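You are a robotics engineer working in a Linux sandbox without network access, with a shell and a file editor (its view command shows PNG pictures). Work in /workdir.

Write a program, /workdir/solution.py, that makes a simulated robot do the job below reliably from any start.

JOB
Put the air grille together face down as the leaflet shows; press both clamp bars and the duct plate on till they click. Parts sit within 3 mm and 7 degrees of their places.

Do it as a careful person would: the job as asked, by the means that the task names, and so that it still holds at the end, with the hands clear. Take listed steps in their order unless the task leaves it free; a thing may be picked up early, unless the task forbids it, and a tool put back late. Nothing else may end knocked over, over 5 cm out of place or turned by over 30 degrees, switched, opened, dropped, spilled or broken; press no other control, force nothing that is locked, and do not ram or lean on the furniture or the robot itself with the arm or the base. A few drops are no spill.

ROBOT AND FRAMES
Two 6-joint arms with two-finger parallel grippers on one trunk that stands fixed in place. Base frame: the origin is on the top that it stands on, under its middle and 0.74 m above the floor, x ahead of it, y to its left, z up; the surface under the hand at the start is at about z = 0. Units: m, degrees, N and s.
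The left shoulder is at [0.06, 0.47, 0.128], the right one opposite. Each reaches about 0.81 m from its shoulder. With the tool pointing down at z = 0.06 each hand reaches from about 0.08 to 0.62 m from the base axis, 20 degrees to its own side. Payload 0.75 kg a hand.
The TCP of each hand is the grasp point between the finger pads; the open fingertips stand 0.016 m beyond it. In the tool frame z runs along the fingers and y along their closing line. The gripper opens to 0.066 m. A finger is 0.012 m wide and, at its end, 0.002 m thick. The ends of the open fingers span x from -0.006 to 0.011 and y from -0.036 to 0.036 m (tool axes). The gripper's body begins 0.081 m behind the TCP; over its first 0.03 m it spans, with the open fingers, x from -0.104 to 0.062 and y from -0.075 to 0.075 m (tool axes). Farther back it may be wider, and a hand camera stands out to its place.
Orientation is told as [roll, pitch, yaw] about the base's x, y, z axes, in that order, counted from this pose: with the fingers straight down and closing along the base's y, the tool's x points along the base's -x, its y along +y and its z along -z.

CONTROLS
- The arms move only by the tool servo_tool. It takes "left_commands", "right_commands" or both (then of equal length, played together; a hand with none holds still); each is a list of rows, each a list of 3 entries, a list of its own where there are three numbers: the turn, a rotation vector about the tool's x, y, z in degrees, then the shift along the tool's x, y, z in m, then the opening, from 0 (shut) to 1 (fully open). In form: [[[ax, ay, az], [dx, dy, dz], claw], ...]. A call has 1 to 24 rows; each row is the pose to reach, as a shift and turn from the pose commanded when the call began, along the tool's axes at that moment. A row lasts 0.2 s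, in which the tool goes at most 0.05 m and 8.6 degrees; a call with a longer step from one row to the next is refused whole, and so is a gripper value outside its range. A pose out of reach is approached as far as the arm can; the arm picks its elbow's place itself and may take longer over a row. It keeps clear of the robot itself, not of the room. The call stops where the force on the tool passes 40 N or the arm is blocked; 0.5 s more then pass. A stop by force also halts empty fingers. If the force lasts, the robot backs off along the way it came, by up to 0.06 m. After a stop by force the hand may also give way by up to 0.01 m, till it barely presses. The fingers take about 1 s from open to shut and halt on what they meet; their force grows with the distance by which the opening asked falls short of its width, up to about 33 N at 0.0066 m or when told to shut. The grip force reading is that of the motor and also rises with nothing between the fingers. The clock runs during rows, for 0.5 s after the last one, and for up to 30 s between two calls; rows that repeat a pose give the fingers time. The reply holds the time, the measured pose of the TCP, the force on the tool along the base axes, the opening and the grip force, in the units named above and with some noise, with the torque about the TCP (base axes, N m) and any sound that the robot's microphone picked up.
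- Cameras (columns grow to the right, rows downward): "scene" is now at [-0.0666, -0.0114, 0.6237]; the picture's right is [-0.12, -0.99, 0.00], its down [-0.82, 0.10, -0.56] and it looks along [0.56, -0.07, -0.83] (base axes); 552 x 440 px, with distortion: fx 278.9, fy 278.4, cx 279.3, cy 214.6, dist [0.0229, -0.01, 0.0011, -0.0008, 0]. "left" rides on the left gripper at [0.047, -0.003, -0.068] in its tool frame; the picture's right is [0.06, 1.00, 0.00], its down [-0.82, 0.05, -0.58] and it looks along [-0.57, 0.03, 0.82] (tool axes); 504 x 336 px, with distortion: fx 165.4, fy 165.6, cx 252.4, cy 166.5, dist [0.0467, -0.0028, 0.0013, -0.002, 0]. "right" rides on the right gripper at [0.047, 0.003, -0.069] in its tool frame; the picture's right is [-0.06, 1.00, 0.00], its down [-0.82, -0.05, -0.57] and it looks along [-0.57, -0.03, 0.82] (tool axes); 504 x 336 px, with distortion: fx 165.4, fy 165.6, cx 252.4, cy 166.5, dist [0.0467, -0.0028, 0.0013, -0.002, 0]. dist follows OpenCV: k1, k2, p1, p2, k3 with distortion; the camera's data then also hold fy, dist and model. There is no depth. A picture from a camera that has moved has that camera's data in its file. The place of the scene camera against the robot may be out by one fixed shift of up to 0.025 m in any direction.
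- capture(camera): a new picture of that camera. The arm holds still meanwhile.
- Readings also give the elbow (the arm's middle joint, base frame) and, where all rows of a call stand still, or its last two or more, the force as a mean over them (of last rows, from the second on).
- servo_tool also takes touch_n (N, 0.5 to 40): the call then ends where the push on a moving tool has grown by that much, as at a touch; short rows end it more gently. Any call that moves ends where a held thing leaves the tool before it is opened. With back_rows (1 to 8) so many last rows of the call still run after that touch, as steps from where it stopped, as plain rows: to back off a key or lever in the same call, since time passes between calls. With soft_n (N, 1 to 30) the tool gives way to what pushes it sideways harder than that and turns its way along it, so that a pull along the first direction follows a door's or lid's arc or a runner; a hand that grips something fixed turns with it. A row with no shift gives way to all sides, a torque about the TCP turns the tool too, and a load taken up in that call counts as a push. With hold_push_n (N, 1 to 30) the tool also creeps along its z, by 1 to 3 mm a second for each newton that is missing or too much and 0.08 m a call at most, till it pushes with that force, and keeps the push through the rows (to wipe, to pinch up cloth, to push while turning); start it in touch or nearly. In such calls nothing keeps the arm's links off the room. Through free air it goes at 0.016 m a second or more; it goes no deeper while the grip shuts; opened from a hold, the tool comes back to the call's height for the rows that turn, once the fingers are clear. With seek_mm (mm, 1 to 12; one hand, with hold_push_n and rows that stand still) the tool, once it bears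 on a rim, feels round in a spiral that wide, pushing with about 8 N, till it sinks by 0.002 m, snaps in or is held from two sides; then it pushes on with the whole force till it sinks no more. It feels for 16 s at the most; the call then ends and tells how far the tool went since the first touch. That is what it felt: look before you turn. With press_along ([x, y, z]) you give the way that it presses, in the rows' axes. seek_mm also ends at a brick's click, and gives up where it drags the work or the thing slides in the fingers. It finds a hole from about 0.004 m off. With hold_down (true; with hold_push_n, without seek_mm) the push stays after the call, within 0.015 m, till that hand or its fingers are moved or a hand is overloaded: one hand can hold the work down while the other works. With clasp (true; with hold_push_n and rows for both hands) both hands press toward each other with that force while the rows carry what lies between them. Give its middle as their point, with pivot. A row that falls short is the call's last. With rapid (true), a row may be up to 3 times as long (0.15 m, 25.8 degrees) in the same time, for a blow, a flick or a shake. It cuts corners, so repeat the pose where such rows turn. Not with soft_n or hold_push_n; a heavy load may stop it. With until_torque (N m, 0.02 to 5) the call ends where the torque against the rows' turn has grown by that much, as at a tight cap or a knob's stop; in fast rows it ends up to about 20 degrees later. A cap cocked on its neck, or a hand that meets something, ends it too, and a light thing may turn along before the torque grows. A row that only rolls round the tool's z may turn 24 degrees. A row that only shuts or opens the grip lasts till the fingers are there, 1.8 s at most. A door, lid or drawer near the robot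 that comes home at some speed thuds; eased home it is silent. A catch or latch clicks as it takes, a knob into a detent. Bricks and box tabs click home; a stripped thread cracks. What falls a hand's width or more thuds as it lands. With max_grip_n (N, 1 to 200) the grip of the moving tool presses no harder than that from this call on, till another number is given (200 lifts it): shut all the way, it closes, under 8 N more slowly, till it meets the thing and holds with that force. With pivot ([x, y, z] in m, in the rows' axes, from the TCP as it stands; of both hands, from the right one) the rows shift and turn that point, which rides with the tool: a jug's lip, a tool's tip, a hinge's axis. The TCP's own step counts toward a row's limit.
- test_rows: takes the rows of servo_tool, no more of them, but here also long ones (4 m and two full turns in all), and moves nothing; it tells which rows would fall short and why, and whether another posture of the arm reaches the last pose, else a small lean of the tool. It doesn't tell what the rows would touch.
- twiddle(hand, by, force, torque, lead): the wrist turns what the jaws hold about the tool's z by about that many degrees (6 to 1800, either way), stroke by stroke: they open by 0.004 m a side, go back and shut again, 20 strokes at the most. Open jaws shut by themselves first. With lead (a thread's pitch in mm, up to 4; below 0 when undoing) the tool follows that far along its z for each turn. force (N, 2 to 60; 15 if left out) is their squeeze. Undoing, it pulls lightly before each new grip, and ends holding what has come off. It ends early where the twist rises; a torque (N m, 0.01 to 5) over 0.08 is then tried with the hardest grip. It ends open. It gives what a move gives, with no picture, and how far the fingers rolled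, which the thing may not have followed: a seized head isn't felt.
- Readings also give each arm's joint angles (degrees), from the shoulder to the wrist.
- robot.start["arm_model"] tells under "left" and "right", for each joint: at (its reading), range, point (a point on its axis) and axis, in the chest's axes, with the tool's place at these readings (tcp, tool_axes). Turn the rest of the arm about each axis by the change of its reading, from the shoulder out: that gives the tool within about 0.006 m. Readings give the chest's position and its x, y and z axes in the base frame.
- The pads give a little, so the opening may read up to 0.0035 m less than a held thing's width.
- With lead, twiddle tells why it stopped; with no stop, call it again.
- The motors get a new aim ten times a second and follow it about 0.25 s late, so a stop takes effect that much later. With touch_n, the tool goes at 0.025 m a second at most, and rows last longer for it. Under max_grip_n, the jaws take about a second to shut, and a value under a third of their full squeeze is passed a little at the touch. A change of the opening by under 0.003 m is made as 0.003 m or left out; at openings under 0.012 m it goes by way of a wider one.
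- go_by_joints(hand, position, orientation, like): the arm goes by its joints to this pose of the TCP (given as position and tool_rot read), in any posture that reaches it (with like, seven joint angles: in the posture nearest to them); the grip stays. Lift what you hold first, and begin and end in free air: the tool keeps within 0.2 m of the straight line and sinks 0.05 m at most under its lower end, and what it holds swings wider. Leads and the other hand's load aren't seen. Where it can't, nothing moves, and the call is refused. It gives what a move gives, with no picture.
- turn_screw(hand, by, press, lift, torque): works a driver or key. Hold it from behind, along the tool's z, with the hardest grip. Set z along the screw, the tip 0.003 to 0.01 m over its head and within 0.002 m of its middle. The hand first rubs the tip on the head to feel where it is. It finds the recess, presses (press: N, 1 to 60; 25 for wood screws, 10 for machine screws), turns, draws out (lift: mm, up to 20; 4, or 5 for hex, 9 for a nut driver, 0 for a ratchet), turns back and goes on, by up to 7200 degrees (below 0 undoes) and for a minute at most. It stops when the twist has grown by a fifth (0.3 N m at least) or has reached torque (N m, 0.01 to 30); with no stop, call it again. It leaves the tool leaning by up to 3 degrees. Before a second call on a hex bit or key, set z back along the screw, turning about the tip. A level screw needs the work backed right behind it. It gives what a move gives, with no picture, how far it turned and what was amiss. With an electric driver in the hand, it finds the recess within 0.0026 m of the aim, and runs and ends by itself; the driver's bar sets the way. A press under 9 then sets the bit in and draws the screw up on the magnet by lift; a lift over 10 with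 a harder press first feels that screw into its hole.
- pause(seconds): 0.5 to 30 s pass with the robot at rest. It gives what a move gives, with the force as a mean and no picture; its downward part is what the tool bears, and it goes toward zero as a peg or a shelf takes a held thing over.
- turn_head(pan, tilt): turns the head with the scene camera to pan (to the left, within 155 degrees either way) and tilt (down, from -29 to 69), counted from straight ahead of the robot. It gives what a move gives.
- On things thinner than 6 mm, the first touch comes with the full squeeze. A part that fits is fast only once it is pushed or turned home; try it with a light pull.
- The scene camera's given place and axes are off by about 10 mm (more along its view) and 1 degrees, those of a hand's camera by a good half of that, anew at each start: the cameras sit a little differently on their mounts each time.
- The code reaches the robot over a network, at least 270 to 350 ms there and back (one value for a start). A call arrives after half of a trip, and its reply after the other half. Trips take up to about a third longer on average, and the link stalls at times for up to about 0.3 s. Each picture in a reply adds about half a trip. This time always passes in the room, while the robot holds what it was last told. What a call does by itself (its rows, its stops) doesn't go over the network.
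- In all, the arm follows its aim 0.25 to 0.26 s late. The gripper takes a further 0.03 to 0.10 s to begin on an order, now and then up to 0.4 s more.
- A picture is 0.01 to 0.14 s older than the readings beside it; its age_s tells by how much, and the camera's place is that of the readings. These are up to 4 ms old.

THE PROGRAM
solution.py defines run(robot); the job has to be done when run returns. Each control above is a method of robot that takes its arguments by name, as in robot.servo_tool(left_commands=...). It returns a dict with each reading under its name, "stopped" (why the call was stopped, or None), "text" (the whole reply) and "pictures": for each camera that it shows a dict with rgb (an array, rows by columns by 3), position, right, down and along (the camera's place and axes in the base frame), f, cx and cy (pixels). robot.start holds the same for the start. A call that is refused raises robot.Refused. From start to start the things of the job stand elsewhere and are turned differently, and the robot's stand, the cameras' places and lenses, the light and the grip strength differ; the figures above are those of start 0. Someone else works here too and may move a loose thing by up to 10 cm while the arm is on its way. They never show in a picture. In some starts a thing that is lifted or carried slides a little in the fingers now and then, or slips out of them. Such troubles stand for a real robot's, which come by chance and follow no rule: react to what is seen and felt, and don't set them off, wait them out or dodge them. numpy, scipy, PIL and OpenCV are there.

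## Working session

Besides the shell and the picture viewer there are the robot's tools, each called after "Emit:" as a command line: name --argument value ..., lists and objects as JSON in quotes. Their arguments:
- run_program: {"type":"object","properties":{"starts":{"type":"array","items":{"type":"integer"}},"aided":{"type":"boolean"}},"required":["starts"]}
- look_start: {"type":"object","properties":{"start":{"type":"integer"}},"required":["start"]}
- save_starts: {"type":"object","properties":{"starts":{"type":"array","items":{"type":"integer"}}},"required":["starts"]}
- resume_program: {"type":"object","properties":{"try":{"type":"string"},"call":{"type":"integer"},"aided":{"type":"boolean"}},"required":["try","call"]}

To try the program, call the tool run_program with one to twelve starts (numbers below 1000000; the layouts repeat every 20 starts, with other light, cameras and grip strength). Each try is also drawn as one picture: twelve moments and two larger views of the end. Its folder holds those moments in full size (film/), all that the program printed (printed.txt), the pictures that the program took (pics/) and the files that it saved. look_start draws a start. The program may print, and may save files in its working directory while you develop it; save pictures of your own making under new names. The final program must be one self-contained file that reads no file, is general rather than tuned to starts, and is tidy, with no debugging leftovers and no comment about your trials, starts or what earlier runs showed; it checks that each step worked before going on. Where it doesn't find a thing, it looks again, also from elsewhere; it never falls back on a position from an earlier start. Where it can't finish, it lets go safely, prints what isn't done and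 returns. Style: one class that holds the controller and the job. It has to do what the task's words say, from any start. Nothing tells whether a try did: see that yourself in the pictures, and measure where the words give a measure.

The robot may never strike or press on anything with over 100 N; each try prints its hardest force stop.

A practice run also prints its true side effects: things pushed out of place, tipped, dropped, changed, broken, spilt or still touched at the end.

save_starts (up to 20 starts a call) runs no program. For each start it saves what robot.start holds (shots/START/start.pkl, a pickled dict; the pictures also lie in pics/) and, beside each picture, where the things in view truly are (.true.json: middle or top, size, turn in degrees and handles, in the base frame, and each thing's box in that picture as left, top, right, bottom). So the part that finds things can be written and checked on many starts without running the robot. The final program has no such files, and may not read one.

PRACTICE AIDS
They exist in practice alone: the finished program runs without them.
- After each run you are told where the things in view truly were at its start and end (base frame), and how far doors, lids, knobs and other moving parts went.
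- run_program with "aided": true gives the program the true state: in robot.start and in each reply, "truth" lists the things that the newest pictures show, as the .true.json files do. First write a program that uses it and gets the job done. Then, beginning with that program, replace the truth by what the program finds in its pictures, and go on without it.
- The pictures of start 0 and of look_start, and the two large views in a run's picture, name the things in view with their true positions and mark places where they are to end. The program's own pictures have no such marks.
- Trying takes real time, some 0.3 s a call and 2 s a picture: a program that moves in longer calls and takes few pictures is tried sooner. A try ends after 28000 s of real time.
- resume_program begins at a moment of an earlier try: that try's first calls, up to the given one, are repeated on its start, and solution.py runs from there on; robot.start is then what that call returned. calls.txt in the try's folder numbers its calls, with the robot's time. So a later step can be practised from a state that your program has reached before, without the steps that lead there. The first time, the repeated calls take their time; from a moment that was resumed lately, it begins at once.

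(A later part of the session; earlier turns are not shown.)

Emit:
run_program --starts '[1,6,7,10,17,18]' --aided true

```text
start 1: the program ran to its end; ended at 951 s after 500 calls; force stops 0; side effects: none; picture: runs/016_start1/film.png
truly, at the start (base frame, m): grille frame middle [0.37, 0.02, 0.022], turned 2.0 degrees; grille slat middle [0.219, 0.288, 0.019], turned -95.0 degrees; grille slat middle [0.247, 0.285, 0.019], turned -95.0 degrees; grille slat middle [0.275, 0.283, 0.019], turned -95.0 degrees; grille slat middle [0.303, 0.28, 0.019], turned -95.0 degrees; grille slat middle [0.331, 0.278, 0.019], turned -95.0 degrees; grille slat middle [0.359, 0.276, 0.019], turned -95.0 degrees; grille slat middle [0.387, 0.273, 0.019], turned -95.0 degrees; filter cassette middle [0.25, -0.293, 0.021], turned -179.0 degrees; draught shutter middle [0.523, 0.301, 0.028], turned 2.0 degrees; clamp bar middle [0.42, 0.27, 0.014], turned -5.0 degrees; clamp bar middle [0.468, 0.136, 0.005], turned -95.0 degrees; duct plate middle [0.485, -0.225, 0.032], turned -90.0 degrees; grille filter board middle [0.39, -0.225, 0.005], turned -90.0 degrees; grille slat board middle [0.374, 0.274, 0.009], turned -95.0 degrees; air grille leaflet middle [0.676, 0.02, 0.133], turned -90.0 degrees
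truly, at the end (base frame, m): grille frame middle [0.377, 0.009, 0.022], turned 5.0 degrees; grille slat middle [0.383, -0.051, 0.014], turned 5.0 degrees; grille slat middle [0.38, -0.031, 0.014], turned 5.0 degrees; grille slat middle [0.378, -0.011, 0.014], turned 5.0 degrees; grille slat middle [0.377, 0.009, 0.014], turned 5.0 degrees; grille slat middle [0.376, 0.029, 0.014], turned 5.0 degrees; grille slat middle [0.374, 0.049, 0.014], turned 5.0 degrees; grille slat middle [0.371, 0.068, 0.014], turned 5.0 degrees; filter cassette middle [0.25, -0.293, 0.021], turned -179.0 degrees; draught shutter middle [0.523, 0.301, 0.028], turned 2.0 degrees; clamp bar middle [0.327, 0.004, 0.029], turned 5.0 degrees; clamp bar middle [0.415, 0.138, 0.005], turned -94.0 degrees; duct plate middle [0.485, -0.225, 0.032], turned -90.0 degrees; grille slat board middle [0.375, 0.274, 0.009], turned -95.0 degrees; air grille leaflet middle [0.676, 0.02, 0.133], turned -90.0 degrees; grille filter board middle [0.39, -0.225, 0.005], turned -90.0 degrees
slat: the slat has slid in the fingers
slat: the slat has slid in the fingers
clamp bar: the clamp bar did not click
clamp bar: the clamp bar did not click
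clamp bar: the clamp bar did not go in
clamp bar: the clamp bar did not click
<run_path>.Trouble: a clamp bar could not be fitted

start 6: the program ran to its end; ended at 113 s after 46 calls; force stops 0; side effects: none; picture: runs/016_start6/film.png
truly, at the start (base frame, m): grille frame middle [0.38, -0.033, 0.022], turned -170.0 degrees; grille slat middle [0.22, 0.218, 0.019], turned -88.0 degrees; grille slat middle [0.248, 0.219, 0.019], turned -88.0 degrees; grille slat middle [0.276, 0.22, 0.019], turned -88.0 degrees; grille slat middle [0.304, 0.221, 0.019], turned -88.0 degrees; grille slat middle [0.332, 0.221, 0.019], turned -88.0 degrees; grille slat middle [0.36, 0.222, 0.019], turned -88.0 degrees; grille slat middle [0.388, 0.223, 0.019], turned -88.0 degrees; filter cassette middle [0.227, -0.291, 0.021], turned 175.0 degrees; draught shutter middle [0.56, 0.296, 0.027], turned 132.0 degrees; clamp bar middle [0.422, 0.224, 0.014], turned 2.0 degrees; clamp bar middle [0.454, 0.225, 0.014], turned 2.0 degrees; duct plate middle [0.485, -0.275, 0.032], turned -90.0 degrees; grille slat board middle [0.375, 0.223, 0.009], turned -88.0 degrees; grille filter board middle [0.39, -0.275, 0.005], turned -90.0 degrees; air grille leaflet middle [0.676, -0.03, 0.133], turned -90.0 degrees
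truly, at the end (base frame, m): grille frame middle [0.317, -0.023, 0.022], turned -169.0 degrees; grille slat middle [0.22, 0.218, 0.019], turned -88.0 degrees; grille slat middle [0.248, 0.219, 0.019], turned -88.0 degrees; grille slat middle [0.276, 0.22, 0.019], turned -88.0 degrees; grille slat middle [0.304, 0.221, 0.019], turned -88.0 degrees; grille slat middle [0.332, 0.221, 0.019], turned -88.0 degrees; grille slat middle [0.36, 0.222, 0.019], turned -88.0 degrees; grille slat middle [0.388, 0.223, 0.019], turned -88.0 degrees; filter cassette middle [0.227, -0.291, 0.021], turned 175.0 degrees; draught shutter middle [0.56, 0.296, 0.027], turned 132.0 degrees; clamp bar middle [0.422, 0.224, 0.014], turned 2.0 degrees; clamp bar middle [0.454, 0.225, 0.014], turned 2.0 degrees; duct plate middle [0.485, -0.275, 0.032], turned -90.0 degrees; grille filter board middle [0.39, -0.275, 0.005], turned -90.0 degrees; grille slat board middle [0.375, 0.223, 0.009], turned -88.0 degrees; air grille leaflet middle [0.676, -0.03, 0.133], turned -90.0 degrees
slat: the frame is not where it was
slat: the frame is not where it was
slat: the frame is not where it was
slat: the frame is not where it was
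<run_path>.Trouble: a slat could not be fitted

start 7: the program ran to its end; ended at 725 s after 353 calls; force stops 0; side effects: none; picture: runs/016_start7/film.png
truly, at the start (base frame, m): grille frame middle [0.312, 0.051, 0.022], turned -100.0 degrees; grille slat middle [0.225, 0.32, 0.019], turned -90.0 degrees; grille slat middle [0.253, 0.32, 0.019], turned -90.0 degrees; grille slat middle [0.281, 0.32, 0.019], turned -90.0 degrees; grille slat middle [0.309, 0.32, 0.019], turned -90.0 degrees; grille slat middle [0.337, 0.32, 0.019], turned -90.0 degrees; grille slat middle [0.365, 0.32, 0.019], turned -90.0 degrees; grille slat middle [0.393, 0.32, 0.019], turned -90.0 degrees; filter cassette middle [0.269, -0.188, 0.021], turned -100.0 degrees; draught shutter middle [0.571, 0.345, 0.026], turned 129.0 degrees; clamp bar middle [0.427, 0.32, 0.014], turned 0.0 degrees; clamp bar middle [0.459, 0.32, 0.014], turned 0.0 degrees; duct plate middle [0.494, -0.206, 0.032], turned -89.0 degrees; grille filter board middle [0.399, -0.208, 0.005], turned -89.0 degrees; grille slat board middle [0.38, 0.32, 0.009], turned -90.0 degrees; air grille leaflet middle [0.681, 0.042, 0.133], turned -89.0 degrees
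truly, at the end (base frame, m): grille frame middle [0.316, 0.046, 0.022], turned -100.0 degrees; draught shutter middle [0.316, 0.047, 0.079], turned 80.0 degrees; duct plate middle [0.316, 0.046, 0.059], turned -10.0 degrees; grille slat board middle [0.38, 0.32, 0.009], turned -90.0 degrees; grille filter board middle [0.399, -0.208, 0.005], turned -89.0 degrees

start 10: the program ran to its end; ended at 1085 s after 558 calls; force stops 0; side effects: none; picture: runs/016_start10/film.png
truly, at the start (base frame, m): grille frame middle [0.289, -0.035, 0.022], turned -94.0 degrees; grille slat middle [0.175, 0.22, 0.019], turned -90.0 degrees; grille slat middle [0.203, 0.22, 0.019], turned -90.0 degrees; grille slat middle [0.231, 0.22, 0.019], turned -90.0 degrees; grille slat middle [0.259, 0.22, 0.019], turned -90.0 degrees; grille slat middle [0.287, 0.22, 0.019], turned -90.0 degrees; grille slat middle [0.315, 0.22, 0.019], turned -90.0 degrees; grille slat middle [0.343, 0.22, 0.019], turned -90.0 degrees; filter cassette middle [0.18, -0.299, 0.021], turned 139.0 degrees; draught shutter middle [0.475, 0.28, 0.028], turned -14.0 degrees; clamp bar middle [0.375, 0.176, 0.014], turned 179.0 degrees; clamp bar middle [0.452, 0.121, 0.014], turned -14.0 degrees; duct plate middle [0.434, -0.285, 0.032], turned -91.0 degrees; grille slat board middle [0.33, 0.22, 0.009], turned -90.0 degrees; air grille leaflet middle [0.628, -0.043, 0.133], turned -91.0 degrees; grille filter board middle [0.338, -0.284, 0.005], turned -91.0 degrees
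truly, at the end (base frame, m): grille frame middle [0.295, -0.068, 0.022], turned -90.0 degrees; filter cassette middle [0.295, -0.067, 0.046], turned -180.0 degrees; draught shutter middle [0.475, 0.28, 0.028], turned -14.0 degrees; duct plate middle [0.431, -0.285, 0.032], turned -92.0 degrees; grille filter board middle [0.338, -0.284, 0.005], turned -91.0 degrees; grille slat board middle [0.33, 0.22, 0.009], turned -90.0 degrees; air grille leaflet middle [0.628, -0.043, 0.133], turned -91.0 degrees
slat: the slat did not go in
duct plate: the duct plate did not go in
duct plate: the duct plate did not go in
duct plate: the duct plate did not go in
duct plate: the duct plate did not go in
<run_path>.Trouble: a duct plate could not be fitted

start 17: the program ran to its end; ended at 732 s after 352 calls; force stops 0; side effects: none; picture: runs/016_start17/film.png
truly, at the start (base frame, m): grille frame middle [0.336, 0.116, 0.022], turned -82.0 degrees; grille slat middle [0.218, 0.37, 0.019], turned -88.0 degrees; grille slat middle [0.246, 0.371, 0.019], turned -88.0 degrees; grille slat middle [0.274, 0.372, 0.019], turned -88.0 degrees; grille slat middle [0.302, 0.373, 0.019], turned -88.0 degrees; grille slat middle [0.33, 0.374, 0.019], turned -88.0 degrees; grille slat middle [0.358, 0.375, 0.019], turned -88.0 degrees; grille slat middle [0.386, 0.376, 0.019], turned -88.0 degrees; filter cassette middle [0.221, -0.214, 0.021], turned 90.0 degrees; draught shutter middle [0.51, 0.38, 0.028], turned -88.0 degrees; clamp bar middle [0.42, 0.377, 0.014], turned 2.0 degrees; clamp bar middle [0.452, 0.378, 0.014], turned 2.0 degrees; duct plate middle [0.485, -0.147, 0.032], turned -90.0 degrees; grille slat board middle [0.373, 0.375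, 0.009], turned -88.0 degrees; grille filter board middle [0.39, -0.147, 0.005], turned -90.0 degrees
truly, at the end (base frame, m): grille frame middle [0.338, 0.114, 0.022], turned -81.0 degrees; draught shutter middle [0.339, 0.115, 0.079], turned -81.0 degrees; duct plate middle [0.338, 0.114, 0.059], turned -81.0 degrees; grille slat board middle [0.374, 0.375, 0.009], turned -88.0 degrees; grille filter board middle [0.39, -0.147, 0.005], turned -90.0 degrees

start 18: the program ran to its end; ended at 931 s after 461 calls; force stops 0; side effects: none; picture: runs/016_start18/film.png
truly, at the start (base frame, m): grille frame middle [0.329, -0.045, 0.022], turned -98.0 degrees; grille slat middle [0.225, 0.22, 0.019], turned -90.0 degrees; grille slat middle [0.253, 0.22, 0.019], turned -90.0 degrees; grille slat middle [0.281, 0.22, 0.019], turned -90.0 degrees; grille slat middle [0.309, 0.22, 0.019], turned -90.0 degrees; grille slat middle [0.337, 0.22, 0.019], turned -90.0 degrees; grille slat middle [0.365, 0.22, 0.019], turned -90.0 degrees; grille slat middle [0.393, 0.22, 0.019], turned -90.0 degrees; filter cassette middle [0.292, -0.297, 0.021], turned -90.0 degrees; draught shutter middle [0.524, 0.186, 0.028], turned -5.0 degrees; clamp bar middle [0.427, 0.22, 0.014], turned 0.0 degrees; clamp bar middle [0.459, 0.22, 0.014], turned 0.0 degrees; duct plate middle [0.487, -0.297, 0.032], turned -90.0 degrees; grille slat board middle [0.38, 0.22, 0.009], turned -90.0 degrees; grille filter board middle [0.392, -0.297, 0.005], turned -90.0 degrees; air grille leaflet middle [0.677, -0.051, 0.133], turned -90.0 degrees
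truly, at the end (base frame, m): grille frame middle [0.336, -0.048, 0.022], turned -101.0 degrees; draught shutter middle [0.337, -0.048, 0.079], turned -100.0 degrees; duct plate middle [0.336, -0.048, 0.059], turned -100.0 degrees; grille filter board middle [0.392, -0.297, 0.005], turned -90.0 degrees; grille slat board middle [0.38, 0.22, 0.009], turned -90.0 degrees
clamp bar: the clamp bar did not click
clamp bar: the clamp bar did not go in
```

```bash
cd /workdir; ls; ls runs | tail -20; wc -l src/*.py
```

```text
build.sh
dev.py
explore_body.py
frame_cal.pkl
frame_cal2.pkl
geo.py
h0.pkl
h0.py
h1.pkl
h1.py
h2.py
j1.py
j2.py
j3.py
j4.py
kin.py
lay.py
lg.py
lib0.py
m1.py
m2.py
m3.py
m4.py
m5.py
m6.py
m7.py
m8.py
mont.py
pics
runs
sh.py
shots
shp.py
solution.py
src
src_v1
start0
t1.pkl
t1.py
t10.py
t11.py
t2.py
t3.py
t4.py
t5.py
t6.py
t7.py
t8.py
t9.py
v
x_collect.py
x_fine.py
x_press.py
zoom.py
011_start2
012_start2
013_start2
014_start2
014_start3
014_start9
015_start0
015_start1
015_start10
015_start17
015_start18
015_start3
015_start7
015_start9
016_start1
016_start10
016_start17
016_start18
016_start6
016_start7
   55 src/a_geom.py
   87 src/b_shape.py
   88 src/c_parts.py
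  253 src/d_vision.py
  116 src/e_arm.py
  532 src/f_job.py
   91 src/z_debug.py
 1222 total
```

```bash
cd /workdir; cat src/f_job.py
```

```text
# ---------------------------------------------------------------- the job

STEPS = ([(SLAT, flat(0, y, 4)) for y in range(-60, 61, 20)] + [(BAR, flat(x, 0, 24, 90)) for x in (-50, 50)]
         + [(CASSETTE, flat(z=34)), (PLATE, flat(z=36)), (SHUTTER, flat(z=59.5))])
OTHER = dict(left='right', right='left')
PARKING = dict(left=hand_at((250, 400, 210), -20), right=hand_at((250, -400, 210), 20))
# How far off an expected pose may be, along and about the thing's own axes.
LEVEL, TILTED, ROUGH = (10, 10, 3, 0.3, 0.3, 5), (10, 10, 6, 8, 8, 5), (30, 30, 10, 5, 5, 10)


class Trouble(Exception):
    """A step did not work out."""


def expect(condition, trouble):
    if not condition:
        raise Trouble(trouble)


def new_thing(kind, T):
    return Record(identity=object(), kind=kind, pose=T)


def grips(kind):
    """The ways to hold a thing (tool in the thing's frame), each with how awkward it is."""
    if not hasattr(kind, 'grips'):
        kind.grips = []
        for lean, yaw, side in product(range(0, 26, 5), range(0, 360, kind.every), (1, -1) if kind.pinch[1] else (1,)):
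            grip = tips_at(np.multiply(kind.pinch, (1, side, 1)), 0, lean)
            end_unseen = max((grip @ nominal_mount('left'))[0, 3] + 87, 0) if kind.slim else 0
            kind.grips.append((lean + 3 * end_unseen, flat(yaw=yaw) @ grip))
    return kind.grips


def side_of(T):
    return 'left' if T[1, 3] > 0 else 'right'


class GrilleJob:
    """The controller of both arms and the steps of the assembly."""

    def __init__(self, robot):
        self.robot = robot
        self.arms = {hand: Record(offsets=np.zeros(6), opening=OPEN, held=None, aim=None) for hand in SIDE}
        self.frame = None
        self.scene_shift = np.zeros(3)
        self.sightings = []
        self.leads = {kind.name: [] for kind, _ in STEPS}
        self.fitted = []
        self.clicked = False
        self.note(robot.start)
        for hand, arm in self.arms.items():
            arm.mount = find_mount(make_view(robot.start['pictures'][hand]), hand, arm.width)

    # ------------------------------------------------------------ moving

    def note(self, reply):
        self.reply = reply
        self.clicked = self.clicked or 'heard' in reply['text'] and 'snap' in reply['text']
        for hand, arm in self.arms.items():
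            turn = Rotation.from_euler('xyz', reply[hand + '_tool_rot'], degrees=True).as_rotvec(degrees=True)
            arm.read = pose(1000 * np.array(reply[hand + '_position']), turn) @ DOWN
            arm.width = 1000 * reply[hand + '_grip_width']
            if arm.held:
                arm.held.pose = self.tool(hand) @ arm.held.in_hand

    def tool(self, hand):
        """Where the tool really is: the joint readings corrected by their learnt offsets."""
        arm = self.arms[hand]
        return tool_pose(hand, joint_angles(hand, arm.read) + arm.offsets)

    def joints_for(self, hand, T):
        return joint_angles(hand, T) - self.arms[hand].offsets

    def reachable(self, hand, T, spare=0):
        if stretch(hand, T) > 604 - spare:
            return False
        joints = self.joints_for(hand, T)
        return (stretch(hand, tool_pose(hand, joints)) < LONGEST - spare
                and joints[2] < 168 and abs(joints[4]) < 120 and abs(joints[5]) < 165)

    def take_hold(self, hand):
        """Commands an arm in free air to stay where it is, which makes the commanded pose known."""
        arm = self.arms[hand]
        arm.aim = tool_pose(hand, joint_angles(hand, arm.read) + joint_play(hand, arm.read)[0])
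        turn = Rotation.from_matrix((arm.aim @ DOWN)[:3, :3]).as_euler('xyz', degrees=True)
        self.note(self.robot.go_by_joints(hand=hand, position=list(arm.aim[:3, 3] / 1000), orientation=list(turn)))

    def send(self, hand, aims, **options):
        """Plays commanded poses as rows."""
        arm = self.arms[hand]
        for first in range(0, len(aims), 24):
            batch = aims[first:first + 24]
            steps = [unpose(inv(arm.aim) @ aim) for aim in batch]
            rows = [[list(step[3:]), list(step[:3] / 1000), arm.opening / OPEN] for step in steps]
            self.note(self.robot.servo_tool(**{hand + '_commands': rows}, **options))
            arm.aim = batch[-1]
            expect(not self.reply['stopped'], self.reply['stopped'])

    def follow(self, hand, path, settle=2):
        """Runs through joint positions, aiming past the sag and the friction of each joint."""
        aims = []
        for before, joints in zip(path, path[1:]):
            sag, band = joint_play(hand, tool_pose(hand, joints))
            aims.append(tool_pose(hand, joints + sag + band * np.clip((joints - before) / 0.03, -1, 1)))
        self.send(hand, aims + aims[-1:] * settle + [tool_pose(hand, path[-1] + sag)])

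    def line(self, hand, start, goal, pace):
        return [self.joints_for(hand, between(start, goal, share)) for share in shares(start, goal, pace)]

    def glide(self, hand, goal, pace=15):
        """Goes straight to a pose."""
        self.follow(hand, self.line(hand, self.tool(hand), goal, pace))

    def rise(self, hand, height):
        self.glide(hand, within_reach(hand, raised(self.tool(hand), height)))

    def travel(self, hand, goal, height=120):
        """Goes up to a safe height, swings over by the joints and comes down on a pose."""
        start = self.tool(hand)
        up, over = (within_reach(hand, raised(T, max(0, height - T[2, 3]))) for T in (start, goal))
        swing = np.linspace(self.joints_for(hand, up), self.joints_for(hand, over), 9)
        poses = [tool_pose(hand, joints) for joints in swing]
        count = np.ceil(8 * max(rows_needed(A, B, 35) for A, B in zip(poses, poses[1:]))) + 1
        self.follow(hand, self.line(hand, start, up, 25)[:-1] + list(np.linspace(swing[0], swing[-1], int(count)))
                    + self.line(hand, over, goal, 25)[1:])

    def steady(self, hand, goal, tolerance=0.7):
        """Goes to a nearby pose and aims anew until the readings agree with it."""
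        upright = level(goal @ DOWN)
        for _ in range(5):
            miss = unpose(inv(upright) @ self.tool(hand) @ inv(goal) @ upright)
            if (abs(miss) < tolerance * np.array([1, 1, 2, 1, 1, 0.6])).all():
                break
            self.glide(hand, goal)

    def grip(self, hand, opening):
        arm = self.arms[hand]
        arm.opening = opening
        self.send(hand, [arm.aim] * 3)

    def press(self, hand):
        """Pushes straight down, harder and harder until a click is heard, and eases off again."""
        still, down = [self.arms[hand].aim] * 12, list(-self.tool(hand)[2, :3])
        for force in (10, 14, 18, 22, 26, 30, 30):
            if not self.clicked:
                self.send(hand, still, hold_push_n=force, press_along=down)
        self.send(hand, still, hold_push_n=2, press_along=down)

    def lift_off(self, hand, height=45):
        """Rises from a press or a stop, after which the commanded pose is not known."""
        arm = self.arms[hand]
        goal = within_reach(hand, raised(self.tool(hand), height))
        for _ in range(3):
            arm.aim = tool_pose(hand, joint_angles(hand, arm.read))
            if goal[2, 3] - self.tool(hand)[2, 3] > 15:
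                self.glide(hand, goal)
        self.take_hold(hand)

    def park(self, hand):
        if norm(self.tool(hand)[:3, 3] - PARKING[hand][:3, 3]) > 30:
            self.travel(hand, PARKING[hand], 160)

    # ------------------------------------------------------------ seeing

    def look(self, camera):
        view = make_view(self.robot.capture(camera=camera)['pictures'][camera])
        if camera in SIDE:
            arm = self.arms[camera]
            hide_fingers(view, arm.mount, arm.width + (1 if arm.held else 0))
            view.camera = self.tool(camera) @ arm.mount
        else:
            view.camera[:3, 3] += self.scene_shift
        return view

    def bodies(self, without):
        """What may hide a thing: the frame with the parts in it, and the parts in the hands."""
        return [(thing.kind.shape, thing.pose) for thing in [self.frame] + [arm.held for arm in self.arms.values()]
                if thing not in (None, without)]

    def sight(self, view, thing, reach, turn, slack=LEVEL, least=0.5, heights=(0,)):
        """Finds a thing near where it was last seen and notes its pose; None if it is not there."""
        fits = search(view, thing.kind, thing.pose, reach, turn, slack, self.bodies(thing), 2 if reach < 30 else 6,
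                      heights)
        for fit in fits:
            if fit.score > least and not self.is_fitted(thing.kind, fit.world):
                thing.pose = fit.world
                return fit

    def is_fitted(self, kind, T):
        return any(part.kind is kind and norm((inv(self.frame.pose @ part.seat) @ T)[1:3, 3]) < 8
                   and gap(kind, self.frame.pose @ part.seat, T) < 30 for part in self.fitted)

    def sight_frame(self, view, reach=9, turn=2):
        self.frame.pose = level(self.frame.pose)
        expect(self.sight(view, self.frame, reach, turn, least=0.45), 'the frame is not where it was')

    def spot(self, kind):
        """Where things of a kind seem to lie in the scene camera's picture, the likeliest first."""
        fits = search(self.overview, kind, flat(350, 0, kind.floor), 400, 180, (30, 30, 10, 2, 2, 10),
                      tries=12 if kind.slim else 6)
        return [level(fit.world, kind.floor) for fit in fits
                if norm(fit.world[:2, 3]) < 750 and fit.score > 0.85 * fits[0].score]

    def hover(self, hand, T, height, aside=0, turn=0):
        """Looks down on a place."""
        yaw = heading(hand, T[:3, 3])
        spot = apply(flat(*T[:2, 3], 0, yaw), (-40, aside, height))
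        self.arms[hand].opening = OPEN
        self.travel(hand, within_reach(hand, hand_at(spot, yaw + turn, 8)))
        return self.look(hand)

    def calibrate(self, hand, thing):
        """Learns the offsets of the joint readings from looks at a thing that lies level."""
        arm = self.arms[hand]
        for stand, reach in (((190, 50, -20), 55), ((150, -50, 20), 35)):
            view = self.hover(hand, thing.pose, *stand)
            thing.pose = level(thing.pose, thing.kind.floor)
            fit = self.sight(view, thing, reach, 9, ROUGH)
            expect(fit, f'the {thing.kind.name} is not where it was')
            self.sightings.append((hand, thing, joint_angles(hand, arm.read), arm.mount @ fit.pose))
            for side, offsets in joint_offsets(self.sightings).items():
                self.arms[side].offsets = offsets
            thing.pose = level(self.tool(hand) @ arm.mount @ fit.pose, thing.kind.floor)

    def get_bearings(self):
        """Finds the frame and the slats, and learns the errors of both arms and of the scene camera."""
        self.overview = self.look('scene')
        roughly = self.spot(FRAME)[0]
        self.frame = new_thing(FRAME, roughly)
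        cassette, rack = (new_thing(kind, self.spot(kind)[0]) for kind in (CASSETTE, RACK))
        self.calibrate('right', self.frame)
        cassette.pose = pose(self.frame.pose[:3, 3] - roughly[:3, 3]) @ cassette.pose
        self.calibrate('right', cassette)
        self.park('right')
        self.calibrate('left', self.frame)
        self.scene_shift = self.frame.pose[:3, 3] - roughly[:3, 3]
        self.overview.camera[:3, 3] += self.scene_shift
        rack.pose = pose(self.scene_shift) @ rack.pose
        self.calibrate('left', rack)
        self.leads[SLAT.name] = sorted((rack.pose @ flat(0, 28 * k) for k in range(-3, 4)), key=lambda T: T[0, 3])
        self.leads[CASSETTE.name] = [cassette.pose]

    def measure_held(self, view, hand, afresh):
        """Finds how the part really lies in the fingers; `afresh` if it may have slid."""
        part, mount = self.arms[hand].held, self.arms[hand].mount
        others = [(self.frame.kind.shape, inv(view.camera) @ self.frame.pose)]
        along = 3 if afresh else 0.7
        slack = (along, 0.5, 0.8, 0.5, 1, 0.8) if part.kind.slim else (along, 1, 2, 2, 2, 3)

        def best(slides):
            fits = [refine(view, part.kind.shape, inv(mount) @ slide @ part.as_taken, slack, others,
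                           reaches=(8, 5, 3, 2) if afresh else (4, 3, 2)) for slide in slides]
            return max(zip(fits, slides), key=lambda pair: pair[0].score - 0.005 * norm(unpose(pair[1])))[0]

        fit = best([pose((x, 0, 0)) for x in ((0, -5, 5, -10, 10) if afresh else (0,))])
        if afresh and fit.score < 0.55:
            fit = best([pose((x, 0, 12 + z), (0, pitch, 0)) @ pose((0, 0, -12))
                        for x, z, pitch in product((0, -6, 6), (0, 5), (0, -6, 6, -13, 13))])
        expect(fit.score > 0.35, f'the {part.kind.name} has slid in the fingers')
        part.in_hand = mount @ fit.pose
        if afresh:
            part.as_taken = part.in_hand

    def measure(self, hand, afresh=False):
        """How far the held part is from its seat. A part that hides the frame is watched by the other hand."""
        part = self.arms[hand].held
        if part.kind in (CASSETTE, PLATE):
            view = self.look(OTHER[hand])
            self.sight_frame(view)
            expect(self.sight(view, part, 15, 6 if afresh else 2, (10, 10, 6, 3, 3, 5), least=0.45)
                   or self.sight(view, part, 25, 15, TILTED, 0.45, (0, -8)), f'the {part.kind.name} has slid')
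            part.in_hand = inv(self.tool(hand)) @ part.pose
        else:
            view = self.look(hand)
            self.sight_frame(view, 12 if afresh else 5)
            self.measure_held(view, hand, afresh)
        return self.off_seat(part, self.tool(hand) @ part.in_hand)

    def off_seat(self, part, T):
        return unpose(inv(self.frame.pose @ part.seat) @ T)

    # ------------------------------------------------------------ planning

    def strain(self, hand, T, other=None):
        """How awkward a pose is for an arm; infinite if it is out of reach."""
        if not self.reachable(hand, T):
            return np.inf
        return 0.4 * max(stretch(hand, T) - 560, 0) + 0.07 * abs(joint_angles(hand, T)[5]) + crowding(T, other)

    def plan(self, hand, thing, goals, other=None):
        """The best grip on a thing (tool in its frame) for taking it to one of the goals, and that goal's index."""
        options = []
        for cost, grip in grips(thing.kind):
            cost += self.strain(hand, raised(thing.pose @ grip, 25))
            if cost < np.inf:
                options += [(cost + self.strain(hand, goal @ grip, other), grip, k) for k, goal in enumerate(goals)]
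        cost, grip, index = min(options, key=lambda option: option[0], default=(np.inf, None, None))
        expect(cost < np.inf, f'the {thing.kind.name} or its place is out of reach')
        return grip, index

    def plan_for(self, hand, part, seat):
        """The grip for a part; also settles which way round it is to lie in its seat."""
        kind = part.kind
        seats = [seat @ flat(yaw=turn) for turn in range(0, 360, kind.period)]
        goals = [raised(self.frame.pose @ T, kind.mouth + 10 - seat[2, 3]) for T in seats]
        grip, index = self.plan(hand, part, goals, self.lookout(OTHER[hand]) if kind in (CASSETTE, PLATE) else None)
        part.seat = seats[index]
        return grip

    def lookout(self, hand):
        """The pose from which a hand's camera sees the frame over a corner."""
        centre = self.frame.pose[:3, 3]
        yaw = heading(hand, centre)
        yaw += np.clip(wrap(yaw_of(self.frame.pose) + 45 - yaw, 90), -25, 25)
        return hand_at(apply(flat(*centre[:2], 0, yaw), (-165, 0, 135)), yaw, 35)

    def seats_in_reach(self, frame, spare):
        """Whether all seats still to fill could be reached, with some length of arm to `spare`."""
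        for kind, seat in STEPS[len(self.fitted):]:
            hand = 'right' if kind in (CASSETTE, PLATE) else 'left'
            mouth = raised(frame @ seat, kind.mouth + 10 - seat[2, 3])
            if not any(self.reachable(hand, mouth @ grip, spare) for _, grip in grips(kind)[::-1]):
                return False
        return True

    # ------------------------------------------------------------ handling

    def grasp(self, hand, thing, grip, slack):
        """Comes down on a thing, looking once more from close by, and shuts the fingers on it."""
        arm, kind = self.arms[hand], thing.kind
        clear = kind.top - kind.pinch[2] + 6
        arm.opening = kind.wide if kind.slim else max(kind.wide, 40)
        self.travel(hand, raised(thing.pose @ grip, clear), min(self.tool(hand)[2, 3] - 10, 120))
        expect(self.sight(self.look(hand), thing, 6, 2, slack, 0.45), f'the {kind.name} is not where it was')
        arm.opening = kind.wide
        self.steady(hand, raised(thing.pose @ grip, clear), 1.5)
        self.steady(hand, thing.pose @ grip, 1)
        seen = inv(self.tool(hand)) @ thing.pose
        self.grip(hand, 0)
        if abs(arm.width - kind.thick) > 1.5:
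            self.grip(hand, kind.wide)
            raise Trouble(f'the fingers missed the {kind.name}')
        # Shutting centres the thing between the pads and turns it parallel to them.
        tips = pose((3, 0, 16))
        miss = unpose(inv(tips) @ seen @ grip @ tips)
        thing.in_hand = thing.as_taken = tips @ pose(miss[:3] * (1, 0, 1), miss[3:] * (0, 1, 0)) @ inv(grip @ tips)
        thing.home = thing.pose
        arm.held = thing

    def release(self, hand):
        arm = self.arms[hand]
        kind, arm.held = arm.held.kind, None
        self.grip(hand, kind.loose)

    def shift_frame(self):
        """Slides the frame as little as is needed to bring all of its seats within reach."""
        start = level(self.frame.pose)
        if self.seats_in_reach(start, 0 if self.fitted else 6):
            return
        corners = list(product((-105, 105), (-105, 105), (0,)))

        def bother(T):
            """The boards lie close by on both sides, so going sideways counts for more."""
            before, after = apply(start, corners)[:, 1], apply(T, corners)[:, 1]
            return gap(FRAME, start, T) + 3 * max(after.max() - before.max(), before.min() - after.min(), 0)

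        goals = sorted((flat(x, y) @ start @ flat(yaw=yaw) for x, y, yaw in
                        product(range(-100, 1, 10), range(-90, 91, 10), range(-25, 26, 5))), key=bother)
        goal = next((T for T in goals if self.seats_in_reach(T, 12)), None)
        expect(goal is not None, 'the frame is out of reach')
        hand = min(SIDE, key=lambda side: norm(start[:3, 3] - shoulder(side)))
        self.park(OTHER[hand])
        self.sight_frame(self.hover(hand, start, 150))
        self.grasp(hand, self.frame, self.plan(hand, self.frame, [raised(goal, 25)])[0], LEVEL)
        self.glide(hand, level(goal, self.frame.pose[2, 3]) @ inv(self.frame.in_hand), 5)
        self.release(hand)
        self.rise(hand, 45)
        self.sight_frame(self.hover(hand, goal, 150), 15, 5)

    def find(self, kind, seat):
        """A loose part of this kind and the hand that is to take it, which has seen it from above."""
        leads = self.leads[kind.name]
        if not leads:
            leads += self.spot(kind)
        expect(leads, f'no {kind.name} is in sight')
        part = new_thing(kind, leads.pop(0))
        hand = side_of(part.pose)
        if kind in (CASSETTE, PLATE):
            self.watch(OTHER[hand])
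        else:
            self.park(OTHER[hand])
        grip = self.plan_for(hand, part, seat)
        self.arms[hand].opening = kind.wide if kind is SLAT else OPEN
        self.travel(hand, within_reach(hand, part.pose @ grip @ pose((0, 0, -60))))
        least = 0.72 if kind.slim else 0.55
        if not self.sight(self.look(hand), part, 12 if kind is SLAT else 20, 90 if kind is SHUTTER else 8,
                          LEVEL if kind.slim else TILTED, least, (0, -8)):
            expect(self.sight(self.hover(hand, part.pose, 190), part, 120, 180, TILTED, least, (0, -8)),
                   f'the {kind.name} is not where it was')
            leads.insert(0, part.pose)
            return self.find(kind, seat)
        return hand, part

    def pick(self, hand, part, seat):
        if part.kind.slim:
            part.pose = level(part.pose)
        self.leads[part.kind.name].insert(0, part.pose)
        self.grasp(hand, part, self.plan_for(hand, part, seat), LEVEL if part.kind.slim else TILTED)
        self.leads[part.kind.name].pop(0)
        self.clicked = False
        self.rise(hand, 30)

    def watch(self, hand):
        self.arms[hand].opening = OPEN
        self.travel(hand, self.lookout(hand), 150)
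        self.sight_frame(self.look(hand), 15, 4)

    def above(self, part, height):
        """The tool's pose for holding a part over its seat with its underside at a height."""
        return self.frame.pose @ raised(part.seat, height - part.seat[2, 3]) @ inv(part.in_hand)

    def lower_in(self, hand, part):
        """Lines the held part up over its seat and lowers it in."""
        kind, depth = part.kind, part.seat[2, 3] + (part.kind in (BAR, PLATE))
        # Held a little ahead, the part leaves the near rim in view and shows its own near end well.
        first = self.above(part, kind.mouth + 18) @ pose((0 if kind in (CASSETTE, PLATE) else -12, 0, 0))
        self.travel(hand, within_reach(hand, first), first[2, 3] + 7)
        self.measure(hand, afresh=True)
        for _ in range(4):
            self.steady(hand, self.above(part, kind.mouth + 4))
            miss = self.measure(hand)
            if abs(miss[:2]).max() < 0.9 and abs(miss[5]) < (2 if kind is SHUTTER else 0.6):
                break
        self.glide(hand, self.above(part, kind.mouth - 3), 4)
        if kind.slim:
            self.measure(hand)
        if kind is SLAT:
            self.steady(hand, self.above(part, 19))
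        self.glide(hand, self.above(part, depth), 5)
        miss = self.measure(hand)
        expect(miss[2] < 4.5 and abs(miss[3:5]).max() < 4, f'the {kind.name} did not go in')

    def press_home(self, hand, part):
        """Presses a part until it clicks; a bar is first gripped nearer to its middle."""
        arm = self.arms[hand]
        if part.kind is BAR:
            self.grip(hand, BAR.loose)
            part.in_hand = part.in_hand @ flat(20 * np.sign(inv(part.in_hand)[0, 3]))
            self.steady(hand, self.above(part, part.seat[2, 3] + 1), 1)
            self.grip(hand, 0)
        try:
            self.press(hand)
        finally:
            if self.clicked:
                self.release(hand)
        expect(self.clicked, f'the {part.kind.name} did not click')
        self.lift_off(hand)

    def check(self, hand, part):
        """Looks whether a part sits in its seat."""
        self.arms[hand].opening = OPEN
        self.glide(hand, within_reach(hand, self.tool(hand) @ pose((-10, 0, 0))))
        view = self.look(hand)
        work = new_thing(assembled(self.fitted + [part]), level(self.frame.pose))
        fits = search(view, work.kind, work.pose, 9, 2, LEVEL)
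        expect(fits and fits[0].score > 0.45, 'the frame is not where it was')
        self.frame.pose = fits[0].world
        part.pose = self.frame.pose @ part.seat
        slack = (0.7, 0.7, 1, 1, 0.7, 0.5) if part.kind.slim else (3, 3, 3, 3, 3, 5)
        found = self.sight(view, part, 1, 0, slack)
        expect(found and (abs(self.off_seat(part, part.pose)) < (3, 3, 4, 5, 5, 6)).all(),
               f'the {part.kind.name} is not in its seat')
        self.fitted.append(part)
        self.frame.kind = work.kind

    def put_back(self, hand):
        """Sets the held part down where it was taken from."""
        part = self.arms[hand].held
        goal = part.home @ inv(part.as_taken)
        self.travel(hand, within_reach(hand, raised(goal, 25)), goal[2, 3] + part.kind.mouth + 16)
        self.steady(hand, raised(goal, 12))
        self.glide(hand, goal, 5)
        self.release(hand)
        self.leads[part.kind.name].insert(0, part.home)
        self.rise(hand, 45)

    def recover(self):
        """Gets both hands free and into the open."""
        for hand, arm in self.arms.items():
            if arm.held and arm.width < arm.held.kind.thick - 1.2:
                self.leads[arm.held.kind.name].insert(0, level(arm.held.pose, arm.held.kind.floor))
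                arm.held = None
            if self.tool(hand)[2, 3] < 130:
                self.lift_off(hand, 50)
            self.take_hold(hand)
            if arm.held:
                self.put_back(hand)

    def fit(self, kind, seat):
        for _ in range(4):
            try:
                self.shift_frame()
                hand, part = self.find(kind, seat)
                self.pick(hand, part, seat)
                self.lower_in(hand, part)
                if kind in (BAR, PLATE):
                    self.press_home(hand, part)
                else:
                    self.release(hand)
                    self.rise(hand, 45)
                return self.check(hand, part)
            except Trouble as trouble:
                print(f'{kind.name}: {trouble}')
                self.recover()
        raise Trouble(f'a {kind.name} could not be fitted')

    def run(self):
        for hand in SIDE:
            self.take_hold(hand)
            self.park(hand)
        self.get_bearings()
        for kind, seat in STEPS:
            self.fit(kind, seat)
        for hand in SIDE:
            self.park(hand)


def run(robot):
    GrilleJob(robot).run()
```

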